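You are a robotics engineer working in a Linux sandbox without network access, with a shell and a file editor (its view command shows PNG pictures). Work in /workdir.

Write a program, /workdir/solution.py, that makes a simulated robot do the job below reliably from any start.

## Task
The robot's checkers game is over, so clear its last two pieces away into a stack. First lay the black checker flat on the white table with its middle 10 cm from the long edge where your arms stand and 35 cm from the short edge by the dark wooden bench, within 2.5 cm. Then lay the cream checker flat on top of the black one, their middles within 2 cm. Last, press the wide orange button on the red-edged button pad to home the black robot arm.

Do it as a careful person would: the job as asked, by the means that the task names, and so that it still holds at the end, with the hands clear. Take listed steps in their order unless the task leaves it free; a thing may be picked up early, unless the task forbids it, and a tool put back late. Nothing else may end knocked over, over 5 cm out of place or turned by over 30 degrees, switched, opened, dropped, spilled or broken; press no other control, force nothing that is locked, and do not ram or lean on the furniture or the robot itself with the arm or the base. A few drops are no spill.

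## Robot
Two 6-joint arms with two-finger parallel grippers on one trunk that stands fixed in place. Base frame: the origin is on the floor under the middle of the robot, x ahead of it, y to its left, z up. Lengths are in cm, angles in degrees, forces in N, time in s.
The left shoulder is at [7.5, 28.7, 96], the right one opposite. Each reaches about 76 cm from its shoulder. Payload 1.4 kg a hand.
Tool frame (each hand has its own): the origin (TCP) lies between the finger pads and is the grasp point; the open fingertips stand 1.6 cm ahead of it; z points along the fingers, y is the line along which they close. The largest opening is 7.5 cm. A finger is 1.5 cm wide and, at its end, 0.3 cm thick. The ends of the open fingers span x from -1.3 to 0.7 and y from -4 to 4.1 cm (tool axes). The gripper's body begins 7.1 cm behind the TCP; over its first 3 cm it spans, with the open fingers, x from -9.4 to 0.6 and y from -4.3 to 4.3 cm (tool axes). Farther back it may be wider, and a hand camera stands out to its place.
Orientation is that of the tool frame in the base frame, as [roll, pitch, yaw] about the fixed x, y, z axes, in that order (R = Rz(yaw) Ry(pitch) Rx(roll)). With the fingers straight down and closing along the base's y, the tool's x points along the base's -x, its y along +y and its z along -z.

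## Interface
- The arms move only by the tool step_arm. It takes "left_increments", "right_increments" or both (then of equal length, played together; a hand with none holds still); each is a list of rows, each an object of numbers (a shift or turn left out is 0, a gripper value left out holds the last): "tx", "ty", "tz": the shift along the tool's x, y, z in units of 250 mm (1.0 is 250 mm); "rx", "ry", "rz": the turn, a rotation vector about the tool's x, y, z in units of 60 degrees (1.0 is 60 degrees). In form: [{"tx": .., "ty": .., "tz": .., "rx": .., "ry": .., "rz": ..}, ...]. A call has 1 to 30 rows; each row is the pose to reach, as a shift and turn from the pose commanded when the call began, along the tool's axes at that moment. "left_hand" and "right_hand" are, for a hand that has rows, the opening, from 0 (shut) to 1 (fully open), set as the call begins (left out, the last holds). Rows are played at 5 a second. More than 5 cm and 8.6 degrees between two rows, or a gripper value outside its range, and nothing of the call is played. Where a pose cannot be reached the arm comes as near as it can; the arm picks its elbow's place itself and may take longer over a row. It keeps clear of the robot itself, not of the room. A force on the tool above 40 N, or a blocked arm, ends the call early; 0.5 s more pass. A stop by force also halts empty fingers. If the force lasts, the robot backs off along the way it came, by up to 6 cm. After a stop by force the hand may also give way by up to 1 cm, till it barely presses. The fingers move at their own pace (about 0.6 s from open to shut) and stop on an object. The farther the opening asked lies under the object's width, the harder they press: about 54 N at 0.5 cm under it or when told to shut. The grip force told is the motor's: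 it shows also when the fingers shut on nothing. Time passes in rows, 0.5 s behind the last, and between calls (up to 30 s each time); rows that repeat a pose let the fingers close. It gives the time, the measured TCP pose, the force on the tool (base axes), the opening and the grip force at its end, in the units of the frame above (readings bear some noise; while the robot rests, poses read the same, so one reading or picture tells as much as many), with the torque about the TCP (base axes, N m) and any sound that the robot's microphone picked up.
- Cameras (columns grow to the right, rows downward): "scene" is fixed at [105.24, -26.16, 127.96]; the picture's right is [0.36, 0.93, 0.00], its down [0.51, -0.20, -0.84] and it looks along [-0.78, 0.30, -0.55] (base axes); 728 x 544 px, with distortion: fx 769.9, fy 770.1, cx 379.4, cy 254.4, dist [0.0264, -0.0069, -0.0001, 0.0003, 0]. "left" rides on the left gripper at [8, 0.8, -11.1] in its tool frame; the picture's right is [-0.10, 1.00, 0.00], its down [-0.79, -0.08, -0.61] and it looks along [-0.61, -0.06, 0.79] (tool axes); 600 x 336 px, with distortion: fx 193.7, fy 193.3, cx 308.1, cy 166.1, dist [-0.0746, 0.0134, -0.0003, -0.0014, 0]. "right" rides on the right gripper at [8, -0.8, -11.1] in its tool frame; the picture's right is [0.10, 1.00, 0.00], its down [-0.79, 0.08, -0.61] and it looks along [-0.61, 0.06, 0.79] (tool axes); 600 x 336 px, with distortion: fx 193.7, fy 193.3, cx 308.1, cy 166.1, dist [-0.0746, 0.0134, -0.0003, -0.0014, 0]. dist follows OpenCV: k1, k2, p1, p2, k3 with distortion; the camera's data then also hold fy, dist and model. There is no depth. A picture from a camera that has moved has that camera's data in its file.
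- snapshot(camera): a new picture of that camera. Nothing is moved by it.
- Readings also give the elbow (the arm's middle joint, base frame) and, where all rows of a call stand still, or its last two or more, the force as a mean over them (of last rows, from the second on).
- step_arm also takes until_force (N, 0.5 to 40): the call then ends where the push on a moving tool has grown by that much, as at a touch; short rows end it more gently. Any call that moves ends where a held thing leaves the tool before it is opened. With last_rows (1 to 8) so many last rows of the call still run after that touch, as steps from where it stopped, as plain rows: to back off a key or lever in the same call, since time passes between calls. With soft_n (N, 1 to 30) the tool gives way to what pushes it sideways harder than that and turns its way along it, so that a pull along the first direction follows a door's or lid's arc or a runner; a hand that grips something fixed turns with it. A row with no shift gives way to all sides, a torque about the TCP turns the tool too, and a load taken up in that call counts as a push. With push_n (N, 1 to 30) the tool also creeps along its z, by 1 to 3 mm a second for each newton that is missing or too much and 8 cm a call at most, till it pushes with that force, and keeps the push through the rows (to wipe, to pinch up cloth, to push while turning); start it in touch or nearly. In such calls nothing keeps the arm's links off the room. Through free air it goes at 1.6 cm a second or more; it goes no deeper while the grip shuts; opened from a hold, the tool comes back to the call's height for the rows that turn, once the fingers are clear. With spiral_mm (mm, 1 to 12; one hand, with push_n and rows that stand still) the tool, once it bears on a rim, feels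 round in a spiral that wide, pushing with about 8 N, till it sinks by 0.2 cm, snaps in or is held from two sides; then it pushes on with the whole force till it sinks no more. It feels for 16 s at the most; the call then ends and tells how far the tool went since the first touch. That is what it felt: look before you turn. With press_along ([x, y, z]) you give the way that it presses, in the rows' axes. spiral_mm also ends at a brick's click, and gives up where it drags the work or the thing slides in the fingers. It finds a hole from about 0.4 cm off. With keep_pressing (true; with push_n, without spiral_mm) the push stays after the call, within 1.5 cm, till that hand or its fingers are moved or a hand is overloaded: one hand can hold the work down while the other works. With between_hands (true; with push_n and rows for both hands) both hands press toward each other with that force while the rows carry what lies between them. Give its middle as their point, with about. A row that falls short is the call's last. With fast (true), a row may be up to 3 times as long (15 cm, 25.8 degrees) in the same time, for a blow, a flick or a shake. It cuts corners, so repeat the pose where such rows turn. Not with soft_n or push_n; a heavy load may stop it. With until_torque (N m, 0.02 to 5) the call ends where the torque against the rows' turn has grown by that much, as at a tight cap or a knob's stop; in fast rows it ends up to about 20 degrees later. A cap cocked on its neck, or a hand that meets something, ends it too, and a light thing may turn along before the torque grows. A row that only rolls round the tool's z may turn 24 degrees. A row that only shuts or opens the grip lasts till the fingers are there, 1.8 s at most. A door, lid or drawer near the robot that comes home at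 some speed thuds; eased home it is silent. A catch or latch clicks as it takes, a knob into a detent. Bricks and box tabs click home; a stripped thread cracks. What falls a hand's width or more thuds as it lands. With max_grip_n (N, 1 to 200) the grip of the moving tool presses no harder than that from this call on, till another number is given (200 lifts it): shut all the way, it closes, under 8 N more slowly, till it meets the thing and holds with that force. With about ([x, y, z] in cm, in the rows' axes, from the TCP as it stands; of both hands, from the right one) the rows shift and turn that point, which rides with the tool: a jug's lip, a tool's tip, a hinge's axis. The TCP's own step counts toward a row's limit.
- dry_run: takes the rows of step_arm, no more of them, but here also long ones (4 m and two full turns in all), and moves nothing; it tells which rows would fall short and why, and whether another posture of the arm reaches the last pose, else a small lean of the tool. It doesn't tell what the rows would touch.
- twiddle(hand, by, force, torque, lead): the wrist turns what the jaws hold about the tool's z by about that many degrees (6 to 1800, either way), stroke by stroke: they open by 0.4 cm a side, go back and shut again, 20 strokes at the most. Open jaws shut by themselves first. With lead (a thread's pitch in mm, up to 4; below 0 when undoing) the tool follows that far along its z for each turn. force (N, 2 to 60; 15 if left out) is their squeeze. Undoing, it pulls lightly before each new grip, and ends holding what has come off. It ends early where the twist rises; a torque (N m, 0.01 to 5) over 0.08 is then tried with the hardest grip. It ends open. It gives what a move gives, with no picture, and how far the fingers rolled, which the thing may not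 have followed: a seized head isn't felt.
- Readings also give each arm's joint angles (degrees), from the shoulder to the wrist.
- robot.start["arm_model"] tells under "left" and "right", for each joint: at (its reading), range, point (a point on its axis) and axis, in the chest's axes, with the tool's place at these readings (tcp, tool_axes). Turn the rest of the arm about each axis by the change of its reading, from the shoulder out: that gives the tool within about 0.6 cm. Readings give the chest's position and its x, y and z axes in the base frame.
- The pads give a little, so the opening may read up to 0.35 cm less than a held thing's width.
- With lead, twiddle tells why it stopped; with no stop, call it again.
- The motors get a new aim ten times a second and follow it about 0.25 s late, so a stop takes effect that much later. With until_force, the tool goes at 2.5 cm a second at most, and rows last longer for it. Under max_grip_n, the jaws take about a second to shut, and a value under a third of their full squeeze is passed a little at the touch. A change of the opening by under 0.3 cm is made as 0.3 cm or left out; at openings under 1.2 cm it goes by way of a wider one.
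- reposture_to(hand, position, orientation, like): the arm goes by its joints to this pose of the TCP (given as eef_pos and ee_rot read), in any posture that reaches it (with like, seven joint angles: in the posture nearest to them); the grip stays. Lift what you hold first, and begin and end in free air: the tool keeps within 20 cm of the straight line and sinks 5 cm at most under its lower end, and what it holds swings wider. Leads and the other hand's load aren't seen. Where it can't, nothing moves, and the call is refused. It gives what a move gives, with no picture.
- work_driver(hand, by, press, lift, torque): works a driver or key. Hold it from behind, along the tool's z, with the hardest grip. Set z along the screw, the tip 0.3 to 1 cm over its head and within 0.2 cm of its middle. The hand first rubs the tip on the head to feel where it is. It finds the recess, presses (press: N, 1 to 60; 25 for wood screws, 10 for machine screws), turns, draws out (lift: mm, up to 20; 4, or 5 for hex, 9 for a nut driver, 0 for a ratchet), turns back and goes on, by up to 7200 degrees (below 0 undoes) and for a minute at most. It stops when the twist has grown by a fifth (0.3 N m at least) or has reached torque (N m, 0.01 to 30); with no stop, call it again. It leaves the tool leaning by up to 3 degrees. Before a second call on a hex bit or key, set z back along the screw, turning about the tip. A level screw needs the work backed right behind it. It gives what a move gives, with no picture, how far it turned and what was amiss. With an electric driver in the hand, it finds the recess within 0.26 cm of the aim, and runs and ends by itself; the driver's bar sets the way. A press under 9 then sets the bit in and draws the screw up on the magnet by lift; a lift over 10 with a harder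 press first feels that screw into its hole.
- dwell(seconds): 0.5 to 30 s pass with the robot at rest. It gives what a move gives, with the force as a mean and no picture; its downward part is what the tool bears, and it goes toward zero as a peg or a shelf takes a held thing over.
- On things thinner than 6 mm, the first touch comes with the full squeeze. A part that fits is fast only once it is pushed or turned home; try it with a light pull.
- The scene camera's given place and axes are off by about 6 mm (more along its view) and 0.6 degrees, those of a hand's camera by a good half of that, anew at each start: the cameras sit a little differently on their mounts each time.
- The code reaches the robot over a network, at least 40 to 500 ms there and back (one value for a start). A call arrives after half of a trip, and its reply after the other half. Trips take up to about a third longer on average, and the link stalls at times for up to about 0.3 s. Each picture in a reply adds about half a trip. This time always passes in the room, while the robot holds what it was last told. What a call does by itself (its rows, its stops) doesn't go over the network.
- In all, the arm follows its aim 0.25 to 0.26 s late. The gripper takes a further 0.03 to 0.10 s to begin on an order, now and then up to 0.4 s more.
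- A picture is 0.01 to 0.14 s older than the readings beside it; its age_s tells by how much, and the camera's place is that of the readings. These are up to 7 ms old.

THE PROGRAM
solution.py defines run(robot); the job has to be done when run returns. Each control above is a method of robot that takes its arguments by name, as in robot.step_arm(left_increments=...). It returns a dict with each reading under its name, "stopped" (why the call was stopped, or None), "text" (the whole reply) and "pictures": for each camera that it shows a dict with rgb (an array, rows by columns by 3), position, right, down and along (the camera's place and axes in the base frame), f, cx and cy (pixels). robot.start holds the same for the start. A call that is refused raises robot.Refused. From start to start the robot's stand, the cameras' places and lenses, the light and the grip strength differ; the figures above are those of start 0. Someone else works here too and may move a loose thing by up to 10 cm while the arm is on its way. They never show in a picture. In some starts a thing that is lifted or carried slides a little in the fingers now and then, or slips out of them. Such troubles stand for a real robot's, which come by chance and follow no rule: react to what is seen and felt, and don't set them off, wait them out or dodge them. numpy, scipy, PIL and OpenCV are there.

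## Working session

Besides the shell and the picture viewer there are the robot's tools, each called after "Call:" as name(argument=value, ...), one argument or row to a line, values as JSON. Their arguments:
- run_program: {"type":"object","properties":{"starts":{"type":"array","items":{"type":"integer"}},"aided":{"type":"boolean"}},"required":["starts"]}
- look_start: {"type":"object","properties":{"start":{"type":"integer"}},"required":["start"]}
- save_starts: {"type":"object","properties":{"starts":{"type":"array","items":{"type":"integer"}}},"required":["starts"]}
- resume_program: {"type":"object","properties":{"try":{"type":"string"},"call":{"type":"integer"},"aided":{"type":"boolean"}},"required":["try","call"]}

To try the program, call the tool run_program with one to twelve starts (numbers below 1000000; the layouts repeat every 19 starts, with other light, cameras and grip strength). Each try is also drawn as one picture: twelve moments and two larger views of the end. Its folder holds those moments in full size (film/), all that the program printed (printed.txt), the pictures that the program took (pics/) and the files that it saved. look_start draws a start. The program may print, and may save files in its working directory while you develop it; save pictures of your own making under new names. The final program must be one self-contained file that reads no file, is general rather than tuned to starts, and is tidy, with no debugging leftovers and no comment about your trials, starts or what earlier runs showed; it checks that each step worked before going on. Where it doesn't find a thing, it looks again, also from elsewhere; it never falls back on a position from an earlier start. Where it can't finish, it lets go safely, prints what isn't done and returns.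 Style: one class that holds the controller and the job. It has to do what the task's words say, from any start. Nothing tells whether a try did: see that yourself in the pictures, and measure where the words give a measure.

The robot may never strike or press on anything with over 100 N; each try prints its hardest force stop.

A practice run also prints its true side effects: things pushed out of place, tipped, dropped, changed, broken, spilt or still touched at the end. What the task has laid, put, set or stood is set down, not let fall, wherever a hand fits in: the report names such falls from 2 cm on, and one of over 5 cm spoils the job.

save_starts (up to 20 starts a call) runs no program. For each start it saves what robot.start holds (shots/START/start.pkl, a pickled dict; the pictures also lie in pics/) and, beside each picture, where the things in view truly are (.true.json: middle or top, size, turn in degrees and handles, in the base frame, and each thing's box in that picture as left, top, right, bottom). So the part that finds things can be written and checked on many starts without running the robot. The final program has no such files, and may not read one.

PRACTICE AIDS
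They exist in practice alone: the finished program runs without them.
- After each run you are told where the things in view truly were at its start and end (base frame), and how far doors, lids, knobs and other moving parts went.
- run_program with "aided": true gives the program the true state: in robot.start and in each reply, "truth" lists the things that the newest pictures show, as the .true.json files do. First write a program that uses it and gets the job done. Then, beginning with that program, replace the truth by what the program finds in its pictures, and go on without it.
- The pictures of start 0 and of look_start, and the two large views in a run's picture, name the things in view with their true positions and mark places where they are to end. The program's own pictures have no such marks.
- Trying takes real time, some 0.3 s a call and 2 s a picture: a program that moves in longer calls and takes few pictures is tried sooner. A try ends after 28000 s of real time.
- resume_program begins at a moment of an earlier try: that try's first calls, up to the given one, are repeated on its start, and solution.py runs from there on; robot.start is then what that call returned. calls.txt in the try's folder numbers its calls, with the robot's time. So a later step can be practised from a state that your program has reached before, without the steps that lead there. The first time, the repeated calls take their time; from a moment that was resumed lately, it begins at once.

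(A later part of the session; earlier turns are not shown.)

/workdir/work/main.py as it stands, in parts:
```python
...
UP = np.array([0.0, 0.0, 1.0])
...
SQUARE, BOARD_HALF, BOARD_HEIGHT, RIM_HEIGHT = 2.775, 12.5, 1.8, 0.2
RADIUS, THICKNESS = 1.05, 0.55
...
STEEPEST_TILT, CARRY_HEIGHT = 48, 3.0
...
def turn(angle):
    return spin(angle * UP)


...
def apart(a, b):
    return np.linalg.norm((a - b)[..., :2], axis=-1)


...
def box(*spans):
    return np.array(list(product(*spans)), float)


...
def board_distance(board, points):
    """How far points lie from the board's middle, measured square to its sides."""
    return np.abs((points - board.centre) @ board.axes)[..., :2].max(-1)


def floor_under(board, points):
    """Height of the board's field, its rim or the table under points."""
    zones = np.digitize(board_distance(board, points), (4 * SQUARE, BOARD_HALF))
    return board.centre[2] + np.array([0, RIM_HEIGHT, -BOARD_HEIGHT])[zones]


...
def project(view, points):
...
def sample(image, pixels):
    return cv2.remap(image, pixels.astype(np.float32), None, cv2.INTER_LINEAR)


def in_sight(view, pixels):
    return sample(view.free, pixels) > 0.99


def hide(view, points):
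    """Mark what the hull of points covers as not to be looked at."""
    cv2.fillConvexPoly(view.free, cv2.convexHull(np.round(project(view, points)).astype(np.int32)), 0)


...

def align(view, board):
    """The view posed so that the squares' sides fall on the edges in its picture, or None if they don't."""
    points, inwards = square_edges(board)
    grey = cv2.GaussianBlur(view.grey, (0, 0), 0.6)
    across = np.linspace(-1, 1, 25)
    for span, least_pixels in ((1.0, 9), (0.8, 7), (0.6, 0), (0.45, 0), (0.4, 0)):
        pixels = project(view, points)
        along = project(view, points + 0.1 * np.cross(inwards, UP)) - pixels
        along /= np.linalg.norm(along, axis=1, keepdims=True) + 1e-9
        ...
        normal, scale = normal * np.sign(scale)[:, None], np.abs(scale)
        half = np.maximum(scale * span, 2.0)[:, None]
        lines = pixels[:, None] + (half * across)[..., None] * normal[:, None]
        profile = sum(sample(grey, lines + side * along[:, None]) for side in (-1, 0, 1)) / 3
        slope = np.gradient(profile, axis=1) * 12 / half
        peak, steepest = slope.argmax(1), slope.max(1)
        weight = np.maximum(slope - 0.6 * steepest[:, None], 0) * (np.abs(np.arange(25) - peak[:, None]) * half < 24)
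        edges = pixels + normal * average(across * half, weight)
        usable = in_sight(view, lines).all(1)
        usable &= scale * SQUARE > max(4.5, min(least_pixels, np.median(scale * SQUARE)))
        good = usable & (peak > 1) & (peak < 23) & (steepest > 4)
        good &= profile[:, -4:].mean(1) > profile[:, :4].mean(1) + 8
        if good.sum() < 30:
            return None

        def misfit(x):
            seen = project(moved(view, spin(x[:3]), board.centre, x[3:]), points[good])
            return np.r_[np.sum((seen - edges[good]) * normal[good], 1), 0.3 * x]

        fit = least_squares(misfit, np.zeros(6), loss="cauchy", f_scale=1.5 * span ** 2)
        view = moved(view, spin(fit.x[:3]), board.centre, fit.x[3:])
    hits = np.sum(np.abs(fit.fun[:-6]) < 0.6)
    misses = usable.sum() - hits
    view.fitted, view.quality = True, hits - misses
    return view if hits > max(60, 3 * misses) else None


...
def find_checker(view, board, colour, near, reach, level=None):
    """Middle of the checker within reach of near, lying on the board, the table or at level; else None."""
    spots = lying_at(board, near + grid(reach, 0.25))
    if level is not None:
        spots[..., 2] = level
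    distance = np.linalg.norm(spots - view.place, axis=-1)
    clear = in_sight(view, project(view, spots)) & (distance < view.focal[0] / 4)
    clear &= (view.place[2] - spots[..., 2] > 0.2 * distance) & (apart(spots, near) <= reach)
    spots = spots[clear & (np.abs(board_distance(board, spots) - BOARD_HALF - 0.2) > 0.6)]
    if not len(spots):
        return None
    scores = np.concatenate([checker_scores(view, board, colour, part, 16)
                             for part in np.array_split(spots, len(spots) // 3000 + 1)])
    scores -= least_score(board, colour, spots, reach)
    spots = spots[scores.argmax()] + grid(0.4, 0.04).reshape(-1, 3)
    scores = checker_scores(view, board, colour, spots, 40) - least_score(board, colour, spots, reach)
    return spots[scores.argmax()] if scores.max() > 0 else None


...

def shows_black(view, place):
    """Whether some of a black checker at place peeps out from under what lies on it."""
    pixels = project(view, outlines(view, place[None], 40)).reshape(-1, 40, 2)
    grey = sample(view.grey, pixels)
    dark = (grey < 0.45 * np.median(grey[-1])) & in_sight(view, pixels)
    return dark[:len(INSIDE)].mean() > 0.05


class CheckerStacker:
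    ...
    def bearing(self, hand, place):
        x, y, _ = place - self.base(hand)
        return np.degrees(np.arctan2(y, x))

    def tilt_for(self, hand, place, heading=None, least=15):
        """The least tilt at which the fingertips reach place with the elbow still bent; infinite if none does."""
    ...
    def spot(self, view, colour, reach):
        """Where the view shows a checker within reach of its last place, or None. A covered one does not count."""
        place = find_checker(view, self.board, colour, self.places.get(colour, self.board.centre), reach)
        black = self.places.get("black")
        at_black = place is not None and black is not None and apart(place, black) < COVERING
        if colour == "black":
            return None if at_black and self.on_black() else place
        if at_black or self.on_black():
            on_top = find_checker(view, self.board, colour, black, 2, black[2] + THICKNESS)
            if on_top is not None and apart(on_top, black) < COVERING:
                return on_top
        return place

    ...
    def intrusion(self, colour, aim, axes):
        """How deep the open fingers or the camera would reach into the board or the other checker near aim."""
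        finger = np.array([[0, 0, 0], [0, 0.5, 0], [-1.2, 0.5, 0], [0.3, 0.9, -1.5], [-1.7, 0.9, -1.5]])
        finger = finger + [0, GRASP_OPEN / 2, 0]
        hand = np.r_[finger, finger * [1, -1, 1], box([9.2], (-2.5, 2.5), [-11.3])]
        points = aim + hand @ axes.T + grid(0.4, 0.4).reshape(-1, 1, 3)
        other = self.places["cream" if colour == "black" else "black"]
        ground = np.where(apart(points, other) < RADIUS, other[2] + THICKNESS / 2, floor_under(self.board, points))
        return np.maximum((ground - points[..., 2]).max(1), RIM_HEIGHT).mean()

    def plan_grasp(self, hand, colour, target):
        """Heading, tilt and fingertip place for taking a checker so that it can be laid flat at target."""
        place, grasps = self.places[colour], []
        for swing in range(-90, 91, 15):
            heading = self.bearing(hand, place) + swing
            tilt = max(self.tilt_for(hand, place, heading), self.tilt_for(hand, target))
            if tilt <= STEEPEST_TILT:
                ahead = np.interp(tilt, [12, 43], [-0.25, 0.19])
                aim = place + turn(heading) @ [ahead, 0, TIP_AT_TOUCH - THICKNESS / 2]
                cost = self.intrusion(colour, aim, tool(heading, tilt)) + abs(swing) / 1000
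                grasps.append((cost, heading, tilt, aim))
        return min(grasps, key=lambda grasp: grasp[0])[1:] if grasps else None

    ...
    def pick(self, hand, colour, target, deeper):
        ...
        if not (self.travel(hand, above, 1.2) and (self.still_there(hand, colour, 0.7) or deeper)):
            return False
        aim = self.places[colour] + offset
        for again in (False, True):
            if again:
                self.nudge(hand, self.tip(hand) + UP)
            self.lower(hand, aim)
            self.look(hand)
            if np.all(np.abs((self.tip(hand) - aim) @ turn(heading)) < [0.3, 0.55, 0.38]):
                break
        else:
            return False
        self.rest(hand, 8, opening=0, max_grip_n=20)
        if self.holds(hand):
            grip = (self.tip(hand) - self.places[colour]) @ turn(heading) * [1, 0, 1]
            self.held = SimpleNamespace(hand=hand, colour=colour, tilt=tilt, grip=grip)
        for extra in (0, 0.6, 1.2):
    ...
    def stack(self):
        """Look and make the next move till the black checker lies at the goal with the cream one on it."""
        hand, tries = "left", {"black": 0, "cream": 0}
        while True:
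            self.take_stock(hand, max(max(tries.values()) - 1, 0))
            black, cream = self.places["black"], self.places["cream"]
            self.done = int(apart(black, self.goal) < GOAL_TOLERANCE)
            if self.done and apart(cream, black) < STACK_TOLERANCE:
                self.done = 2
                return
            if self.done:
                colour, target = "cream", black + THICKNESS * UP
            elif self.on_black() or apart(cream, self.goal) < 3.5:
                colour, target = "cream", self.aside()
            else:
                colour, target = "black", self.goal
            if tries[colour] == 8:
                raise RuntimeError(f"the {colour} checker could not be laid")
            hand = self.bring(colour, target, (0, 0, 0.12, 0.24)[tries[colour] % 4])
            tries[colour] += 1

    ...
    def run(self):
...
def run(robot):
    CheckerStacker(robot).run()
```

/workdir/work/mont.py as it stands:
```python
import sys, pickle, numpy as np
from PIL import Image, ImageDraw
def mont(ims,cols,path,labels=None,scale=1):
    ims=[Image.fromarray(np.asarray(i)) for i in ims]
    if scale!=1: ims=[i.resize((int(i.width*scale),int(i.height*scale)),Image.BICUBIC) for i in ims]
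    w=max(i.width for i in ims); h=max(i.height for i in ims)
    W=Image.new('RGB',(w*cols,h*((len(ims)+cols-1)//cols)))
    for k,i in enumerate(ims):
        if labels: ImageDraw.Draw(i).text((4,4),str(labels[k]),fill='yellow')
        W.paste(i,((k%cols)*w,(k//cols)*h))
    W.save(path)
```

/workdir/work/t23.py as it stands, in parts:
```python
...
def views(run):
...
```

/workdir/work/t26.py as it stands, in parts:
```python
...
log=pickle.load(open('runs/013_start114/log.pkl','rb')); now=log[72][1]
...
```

View /tmp/m.png

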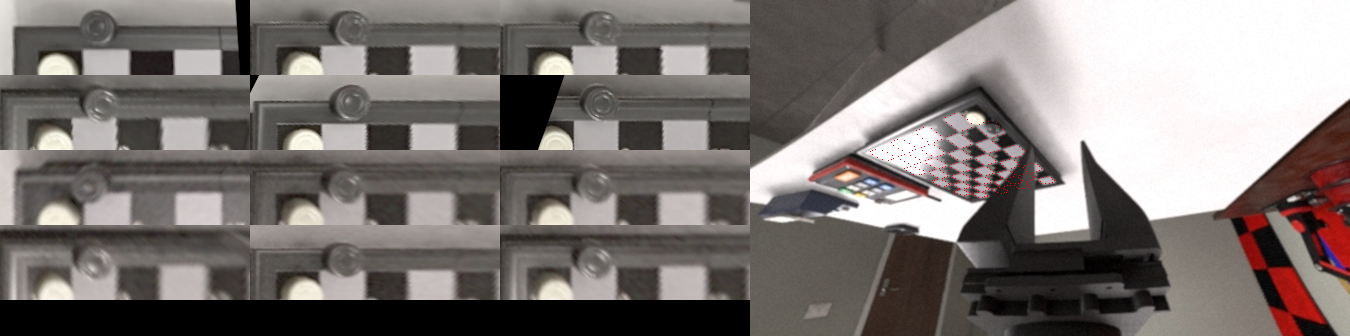

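```bash
cd /workdir && cat > work/t25.py <<'E'
import sys; sys.path.insert(0,'work')
from t23 import *
def rim(view, board, cream, cap, win, smooth):
    strip = box(np.arange(11.35, 12.6, 0.1), np.arange(-12, 12, 0.08), [RIM_HEIGHT]).reshape(13, -1, 3)
    out=[]
    for side in range(4):
        points = board.centre + strip @ (turn(90 * side) @ board.axes).T
        pixels = project(view, points)
        grey = np.log(cv2.GaussianBlur(sample(view.grey, pixels),(0,0),smooth) + 15)
        rough = np.minimum(np.abs(grey - ndimage.median_filter(grey, (1, win))), cap).mean(0)
        rough = ndimage.uniform_filter1d(rough, 23)
        rough -= np.maximum(np.roll(rough,28),np.roll(rough,-28))*0.5
        line = points[5]; line = line + (view.place - line) * THICKNESS / 2 / (view.place[2] - line[:, 2:])
        distance=np.linalg.norm(line-view.place,axis=1)
        ok = ndimage.minimum_filter1d(in_sight(view, pixels).all(0), 41) & (apart(line,cream)>2.3) & (np.abs(strip[0,:,1])<10.6)&(distance<view.focal[0]/6)&(view.place[2]-line[:,2]>.35*distance)
        out.append(np.c_[line,rough/cap*ok])
    return np.concatenate(out)
CFG=[(.15,61,.8),(.15,41,.8),(.1,41,.8),(.25,41,.8),(.1,25,.8),(.15,25,.8),(.1,15,.8)]
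def one(run):
    out=[]
    for v in views(run):
        if not(v.fitted and ('take_stock' in v.tag or 'views' in v.tag)): continue
        t=v.truth['black']; onrim=11<board_distance(v.board,t)<12.6 and t[2]-v.board.centre[2]<.7
        if not onrim and v.i%2: continue
        row=[]
        for c in CFG:
            r=rim(v,v.board,v.truth['cream'],*c); sp,s=r[:,:3],r[:,3]; near=apart(sp,t)<1.5
            if onrim and near.any(): k=np.where(near,s,-1).argmax(); tr=(s[k],abs(sp[k]-t)[0])
            else: tr=(np.nan,np.nan)
            row.append((*tr,s[(apart(sp,t)>2.6)&(apart(sp,v.board.centre+[-7,11,0])<10)].max(initial=0)))
        out.append(row)
    return out
runs=[r for r in sorted(glob.glob('runs/01[0-3]_*')) if os.path.getsize(r+'/out.txt')>1000]
with Pool(2) as P: res=np.array(sum(P.map(one,runs,1),[]))
for k,c in enumerate(CFG):
    r=res[:,k]; m=r[:,0]>0
    print(c,'true',np.sort(r[m,0]),'err',np.percentile(r[m,1],[50,90]),'false',len(r),np.percentile(r[:,2],[50,90,97,100]))
E
export OMP_NUM_THREADS=1 OPENBLAS_NUM_THREADS=1; time python work/t25.py
```

```text
(0.15, 61, 0.8) true [0.38 0.48 0.53 0.53 0.55 0.56 0.57 0.57 0.57 0.6  0.6  0.62 0.62 0.63 0.63 0.65 0.65 0.68] err [0.31 0.67] false 163 [0.14 0.24 0.31 0.9 ]
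(0.15, 41, 0.8) true [0.35 0.38 0.48 0.49 0.51 0.52 0.52 0.53 0.57 0.57 0.58 0.59 0.6  0.61 0.61 0.62 0.65 0.69] err [0.36 0.67] false 163 [0.13 0.21 0.26 0.37]
(0.1, 41, 0.8) true [0.41 0.45 0.51 0.53 0.56 0.57 0.58 0.58 0.61 0.62 0.62 0.62 0.63 0.64 0.66 0.67 0.7  0.72] err [0.34 0.76] false 163 [0.18 0.26 0.33 0.45]
(0.25, 41, 0.8) true [0.25 0.29 0.36 0.42 0.42 0.43 0.43 0.43 0.45 0.48 0.49 0.49 0.49 0.5  0.53 0.54 0.55 0.62] err [0.38 0.67] false 163 [0.08 0.13 0.19 0.26]
(0.1, 25, 0.8) true [0.4  0.51 0.52 0.52 0.53 0.58 0.59 0.6  0.6  0.6  0.61 0.62 0.62 0.63 0.63 0.67 0.68 0.69] err [0.3  0.49] false 163 [0.16 0.25 0.29 0.32]
(0.15, 25, 0.8) true [0.33 0.44 0.44 0.48 0.48 0.52 0.52 0.53 0.54 0.55 0.55 0.56 0.56 0.57 0.59 0.6  0.62 0.65] err [0.36 0.48] false 163 [0.11 0.19 0.22 0.25]
(0.1, 15, 0.8) true [0.35 0.36 0.37 0.4  0.41 0.41 0.43 0.45 0.45 0.49 0.49 0.51 0.51 0.52 0.53 0.55 0.57 0.65] err [0.3  0.41] false 163 [0.13 0.21 0.25 0.28]
real	0m7.405s
user	0m13.072s
sys	0m0.523s
```

```bash
cd /workdir && python - <<'E'
s=open('/workdir/work/main.py').read()
def rep(a,b):
    global s
    assert s.count(a)==1,(s.count(a),a)
    s=s.replace(a,b)
rep('''def shows_black(view, place):''','''def find_on_rim(view, board, near, reach, cream):
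    """Middle of a black checker on the board's dark rim, told by its rings on that even strip; else None."""
    strip = box(np.arange(11.35, 12.6, 0.1), np.arange(-12, 12, 0.08), [RIM_HEIGHT]).reshape(13, -1, 3)
    best, place = 0.34, None
    for side in range(4):
        points = board.centre + strip @ (turn(90 * side) @ board.axes).T
        pixels, rays = project(view, points), view.place - points[5]
        grey = np.log(cv2.GaussianBlur(sample(view.grey, pixels), (0, 0), 0.8) + 15)
        rough = np.minimum(np.abs(grey - ndimage.median_filter(grey, (1, 25))) / 0.15, 1).mean(0)
        rough = ndimage.uniform_filter1d(rough, 23)
        spots = points[5] + rays * THICKNESS / 2 / rays[:, 2:]
        clear = ndimage.minimum_filter1d(in_sight(view, pixels).all(0), 41) & (np.abs(strip[0, :, 1]) < 10.6)
        clear &= well_seen(view, spots, 6, 0.35) & (apart(spots, near) <= reach) & (apart(spots, cream) > 2.3)
        scores = clear * (rough - np.maximum(np.roll(rough, 28), np.roll(rough, -28)) / 2)
        if scores.max() > best:
            best, place = scores.max(), spots[scores > 0.8 * scores.max()].mean(0)
    return place


def shows_black(view, place):''')
rep('''    distance = np.linalg.norm(spots - view.place, axis=-1)
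    clear = in_sight(view, project(view, spots)) & (distance < view.focal[0] / 4)
    clear &= (view.place[2] - spots[..., 2] > 0.2 * distance) & (apart(spots, near) <= reach)
    spots = spots[clear & (np.abs(board_distance(board, spots) - BOARD_HALF - 0.2) > 0.6)]
''','''    clear = in_sight(view, project(view, spots)) & well_seen(view, spots, 4, 0.2) & (apart(spots, near) <= reach)
    spots = spots[clear & (np.abs(board_distance(board, spots) - BOARD_HALF - 0.3) > 0.3)]
''')
rep('''def hide(view, points):''','''def well_seen(view, points, pixels_per_cm, steepness):
    """Which points the view sees from near enough and from high enough."""
    distance = np.linalg.norm(points - view.place, axis=-1)
    return (distance < view.focal[0] / pixels_per_cm) & (view.place[2] - points[..., 2] > steepness * distance)


def hide(view, points):''')
rep('''        usable = in_sight(view, lines).all(1)
''','''        usable = in_sight(view, lines).all(1) & (profile.min(1) < 230)
''')
rep('''    return view if hits > max(60, 3 * misses) else None
''','''    return view if hits > max(60, 3 * misses) and not squares_go_on(view, board) else None
''')
rep('''def align(view, board):''','''def squares_go_on(view, board):
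    """Whether squares show where the rim should be, as they do if the view is off by a square."""
    row = SQUARE * box([4.3], np.arange(8) - 3.5, [0])
    pixels = project(view, np.array([board.centre + row @ (turn(90 * side) @ board.axes).T for side in range(4)]))
    grey, free = np.log(sample(view.grey, pixels) + 20), in_sight(view, pixels)
    zigzag = np.diff(grey) * (-1) ** np.arange(7) * free[:, 1:] * free[:, :-1]
    return np.abs(np.median(zigzag, axis=1)).max() > 0.2


def align(view, board):''')
rep('''        place = find_checker(view, self.board, colour, self.places.get(colour, self.board.centre), reach)
        black = self.places.get("black")
''','''        near, black = self.places.get(colour, self.board.centre), self.places.get("black")
        place = find_checker(view, self.board, colour, near, reach)
        if place is None and colour == "black" and "cream" in self.places:
            place = find_on_rim(view, self.board, near, reach, self.places["cream"])
''')
rep('''        hand = np.r_[finger, finger * [1, -1, 1], box([9.2], (-2.5, 2.5), [-11.3])]
''','''        camera_and_sight = [[9.2, -2.5, -11.3], [9.2, 2.5, -11.3], [0.7, 0, -1.3], [1.4, 0, -2.4]]
        hand = np.r_[finger, finger * [1, -1, 1], camera_and_sight]
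''')
rep('''"""How deep the open fingers or the camera would reach into the board or the other checker near aim."""''','''"""How deep the fingers, the camera or its line of sight would cut the board or the other checker."""''')
rep('''        for swing in range(-90, 91, 15):
            heading = self.bearing(hand, place) + swing
            tilt = max(self.tilt_for(hand, place, heading), self.tilt_for(hand, target))
            if tilt <= STEEPEST_TILT:''','''        for swing, least in product(range(-90, 91, 15), (15, 26, 36)):
            heading = self.bearing(hand, place) + swing
            tilt = max(self.tilt_for(hand, place, heading, least), self.tilt_for(hand, target))
            if tilt <= STEEPEST_TILT:''')
rep("+ abs(swing) / 1000\n","+ (abs(swing) + least) / 1000\n")
rep("< [0.3, 0.55, 0.38]):","< [0.3, 0.55, 0.7 if again else 0.38]):")
rep("(0, 0, 0.12, 0.24)[tries[colour] % 4]","(0, 0, 0.12, -0.15, 0.24)[tries[colour] % 5]")
open('/workdir/work/main.py','w').write(s)
E
cat > work/t27.py <<'E'
import sys; sys.path.insert(0,'work')
from t23 import *
import time
def one(run):
    out=[]
    for v in views(run):
        t=v.truth['black']; onrim=11<board_distance(v.board,t)<12.6 and t[2]-v.board.centre[2]<.7
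        if onrim:
            p=find_on_rim(v,v.board,t,18,v.truth['cream']); out.append(('rim',run[-3:],v.i,None if p is None else (p-t).round(1).tolist()))
        if v.fitted and squares_go_on(v,v.board): out.append(('GO ON',run,v.i))
    return out
runs=[r for r in sorted(glob.glob('runs/01[0-3]_*')) if os.path.getsize(r+'/out.txt')>1000]
with Pool(2) as P: print(sum(P.map(one,runs,1),[]))
E
python work/t27.py; sed -n 1,30p work/t16.py
```

```text
[('GO ON', 'runs/010_start27', 22), ('GO ON', 'runs/011_start103', 11), ('GO ON', 'runs/011_start103', 17), ('GO ON', 'runs/011_start103', 21), ('GO ON', 'runs/011_start107', 43), ('GO ON', 'runs/012_start103', 17), ('GO ON', 'runs/012_start103', 21), ('GO ON', 'runs/012_start103', 123), ('GO ON', 'runs/012_start105', 21), ('GO ON', 'runs/012_start105', 103), ('rim', '111', 26, [0.5, -0.6, -0.0]), ('rim', '111', 27, [-0.2, -0.5, -0.0]), ('rim', '111', 29, [-0.3, -0.5, -0.0]), ('rim', '111', 31, [-0.1, -0.4, -0.0]), ('rim', '111', 33, [-0.2, -0.6, -0.0]), ('rim', '111', 35, [-0.3, -0.4, -0.0]), ('rim', '111', 36, [0.5, -0.6, -0.0]), ('rim', '111', 38, [-0.1, -0.5, -0.0]), ('rim', '111', 40, [-0.0, -0.2, -0.0]), ('rim', '111', 42, None), ('rim', '113', 26, [0.4, 0.0, -0.0]), ('rim', '113', 27, [-0.4, 0.0, -0.0]), ('rim', '113', 29, [-0.4, -0.0, -0.0]), ('rim', '113', 31, [-0.2, 0.1, -0.0]), ('rim', '113', 33, [-0.2, -0.1, -0.0]), ('rim', '113', 35, [-0.3, 0.0, -0.0]), ('rim', '113', 36, None), ('rim', '113', 38, [-0.3, -0.0, -0.0]), ('rim', '113', 40, [2.8, 0.3, -0.0]), ('rim', '113', 42, [-0.2, -0.1, -0.0]), ('GO ON', 'runs/013_start114', 12), ('GO ON', 'runs/013_start114', 77), ('GO ON', 'runs/013_start114', 84), ('GO ON', 'runs/013_start114', 92)]
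import pickle,glob,time,sys
from main import *
np.set_printoptions(precision=2,suppress=True)
files=sorted(glob.glob('../shots/*/start.pkl'))
for f in files:
    S=pickle.load(open(f,'rb')); import json
    T=json.load(open(f.replace('start.pkl','pics/000_scene.true.json')))
    T=T if isinstance(T,list) else T['things']
    R=SimpleNamespace(start=S,snapshot=lambda camera:S); x=CheckerStacker(R); t=time.time(); v=x.look('scene')
    b=[q for q in T if q['name']=='checkers board'][0]['centre']; c=np.array([b[0]+6.3,b[1],75.8])
    out=[x.spot(v,k,18) for k in('black','cream')]
    bt=find_button(v,x.board.centre+[-6,-18.5,1.05],35)
    print(f.split('/')[2],getattr(v,'quality',None),x.board.centre-c,rotvec(x.board.axes)[2].round(1),*[None if o is None else (o-x.board.centre)@x.board.axes-w for o,w in zip(out+[bt],([-6.9,4.2,.28],[-9.7,9.7,.28],[-9.5,-20.5,1.05]))],'%.1fs'%(time.time()-t))
```

```bash
cd /workdir && python - <<'E'
s=open('/workdir/work/main.py').read()
def rep(a,b):
    global s
    assert s.count(a)==1,(s.count(a),a)
    s=s.replace(a,b)
rep('''    row = SQUARE * box([4.3], np.arange(8) - 3.5, [0])
    pixels = project(view, np.array([board.centre + row @ (turn(90 * side) @ board.axes).T for side in range(4)]))
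    grey, free = np.log(sample(view.grey, pixels) + 20), in_sight(view, pixels)
''','''    points = on_all_sides(board, box([4.3 * SQUARE], (np.arange(8) - 3.5) * SQUARE, [RIM_HEIGHT / 2]))
    pixels = project(view, points)
    grey, free = np.log(sample(view.grey, pixels) + 20), in_sight(view, pixels) & well_seen(view, points, 4, 0.2)
''')
rep('''def floor_under(board, points):''','''def on_all_sides(board, points):
    """Points given for one side of the board, as they lie on each of its four sides."""
    return np.array([board.centre + points @ (turn(90 * side) @ board.axes).T for side in range(4)])


def floor_under(board, points):''')
rep('''    for side in range(4):
        points = board.centre + strip @ (turn(90 * side) @ board.axes).T
        pixels, rays = project(view, points), view.place - points[5]
''','''    for points in on_all_sides(board, strip):
        pixels, spots = project(view, points), points[6] + THICKNESS / 2 * UP
''')
rep('''        spots = points[5] + rays * THICKNESS / 2 / rays[:, 2:]
''','')
open('/workdir/work/main.py','w').write(s)
E
python work/t27.py; python work/t26.py; cd work; sed -i "s/out=\[x.spot(v,k,18) for k in('black','cream')\]/out=[x.spot(v,k,18) for k in('black','cream')]/" t16.py; python t16.py | cut -c1-130
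```

```text
[('GO ON', 'runs/011_start103', 21), ('GO ON', 'runs/011_start107', 43), ('rim', '111', 26, [0.4, -0.4, -0.0]), ('rim', '111', 27, [0.0, -0.4, -0.0]), ('rim', '111', 29, [-0.1, -0.4, -0.0]), ('rim', '111', 31, [0.1, -0.4, -0.0]), ('rim', '111', 33, [0.0, -0.4, -0.0]), ('rim', '111', 35, [-0.2, -0.4, -0.0]), ('rim', '111', 36, [0.4, -0.4, -0.0]), ('rim', '111', 38, [0.2, -0.4, -0.0]), ('rim', '111', 40, [0.1, -0.4, -0.0]), ('rim', '111', 42, None), ('rim', '113', 26, [0.2, -0.1, -0.0]), ('rim', '113', 27, [-0.1, -0.1, -0.0]), ('rim', '113', 29, [-0.1, -0.1, -0.0]), ('rim', '113', 31, [0.1, -0.1, -0.0]), ('rim', '113', 33, [0.1, -0.1, -0.0]), ('rim', '113', 35, [-0.0, -0.1, -0.0]), ('rim', '113', 36, None), ('rim', '113', 38, [-0.1, -0.1, -0.0]), ('rim', '113', 40, [6.9, -0.1, -0.0]), ('rim', '113', 42, [0.1, -0.1, -0.0]), ('GO ON', 'runs/013_start114', 77), ('GO ON', 'runs/013_start114', 84), ('GO ON', 'runs/013_start114', 92)]
157 [0.06 0.15 0.08]
159 [0.07 0.16 0.09]
155 [0.07 0.15 0.09]
155 [0.07 0.16 0.09]
157 [0.06 0.15 0.08]
0 262 [-0.36  0.48 -0.66] -0.1 [ 0.01 -0.04 -0.  ] [ 0.02 -0.   -0.  ] [-0.08 -0.01 -0.  ] 3.2s
1 378 [ 1.78 -0.41 -1.15] -0.5 [ 0.02 -0.05 -0.  ] [-0.01 -0.08 -0.  ] [-0.11  0.01 -0.  ] 3.0s
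10 378 [0.65 0.23 0.11] -0.6 [ 0.02 -0.02 -0.  ] [ 0.1  -0.01 -0.  ] [ 0.  0. -0.] 2.8s
11 228 [-0.36 -0.14 -1.09] -0.2 [ 0.01 -0.01 -0.  ] [-0.04  0.02 -0.  ] [-0.04 -0.13 -0.  ] 2.5s
12 260 [ 1.05 -0.04  0.65] -0.4 [-0. -0. -0.] [ 0.04 -0.11 -0.  ] [-0.04 -0.08 -0.  ] 2.3s
13 361 [-0.37 -1.58  0.03] 0.4 [ 0.01 -0.02 -0.  ] [ 0.02 -0.01 -0.  ] [-0.05 -0.13 -0.  ] 2.8s
14 246 [-0.47 -0.76  0.36] 0.5 [ 0.02 -0.01 -0.  ] [-0.01  0.05 -0.  ] [-0.08 -0.12 -0.  ] 2.5s
15 258 [-1.49  0.3   0.4 ] 0.3 [ 0.   -0.04 -0.  ] [ 0.04  0.02 -0.  ] [-0.2  -0.05 -0.  ] 2.5s
16 252 [ 0.34 -0.05  0.48] 0.1 [ 0.03 -0.01 -0.  ] [-0.03  0.03 -0.  ] [-0.15 -0.08 -0.  ] 2.4s
17 382 [ 0.08 -0.55  0.15] -0.4 [-0.01  0.   -0.  ] [ 0.13 -0.02 -0.  ] [ 0.05  0.03 -0.  ] 2.7s
18 251 [-0.01  0.17  0.03] 0.2 [ 0.03 -0.01 -0.  ] [ 0.06  0.   -0.  ] [-0.07 -0.17 -0.  ] 2.5s
2 273 [-0.2  -0.22 -0.65] -0.1 [ 0.01 -0.   -0.  ] [-0.03 -0.01 -0.  ] [-0.06 -0.12 -0.  ] 2.4s
3 281 [-0.86  0.04 -0.9 ] -0.5 [ 0.02 -0.01 -0.  ] [ 0.07 -0.04 -0.  ] [-0.12 -0.09 -0.  ] 2.5s
4 380 [-0.08 -0.42  0.55] 0.2 [-0.01 -0.01 -0.  ] [-0.1   0.04 -0.  ] [-0.17 -0.07 -0.  ] 2.8s
5 272 [-1.11  1.21 -0.48] -0.5 [-0.01 -0.02 -0.  ] [-0.01  0.04 -0.  ] [-0.1  -0.09 -0.  ] 2.5s
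6 289 [-0.37 -0.04  0.51] -0.4 [-0.   -0.04 -0.  ] [ 0.05 -0.02 -0.  ] [-0.05 -0.07 -0.  ] 2.7s
7 212 [ 0.69 -1.3  -0.66] 0.2 [ 0.04 -0.04 -0.  ] [ 0.03  0.01 -0.  ] [-0.08 -0.06 -0.  ] 2.4s
8 371 [-0.35 -0.69 -0.75] 0.4 [ 0.01  0.02 -0.  ] [-0.06  0.04 -0.  ] [-0.04 -0.14 -0.  ] 2.7s
9 258 [-0.49  0.74 -0.89] -0.2 [ 0.05 -0.06 -0.  ] [ 0.08 -0.07 -0.  ] [-0.02 -0.04 -0.  ] 2.5s
```

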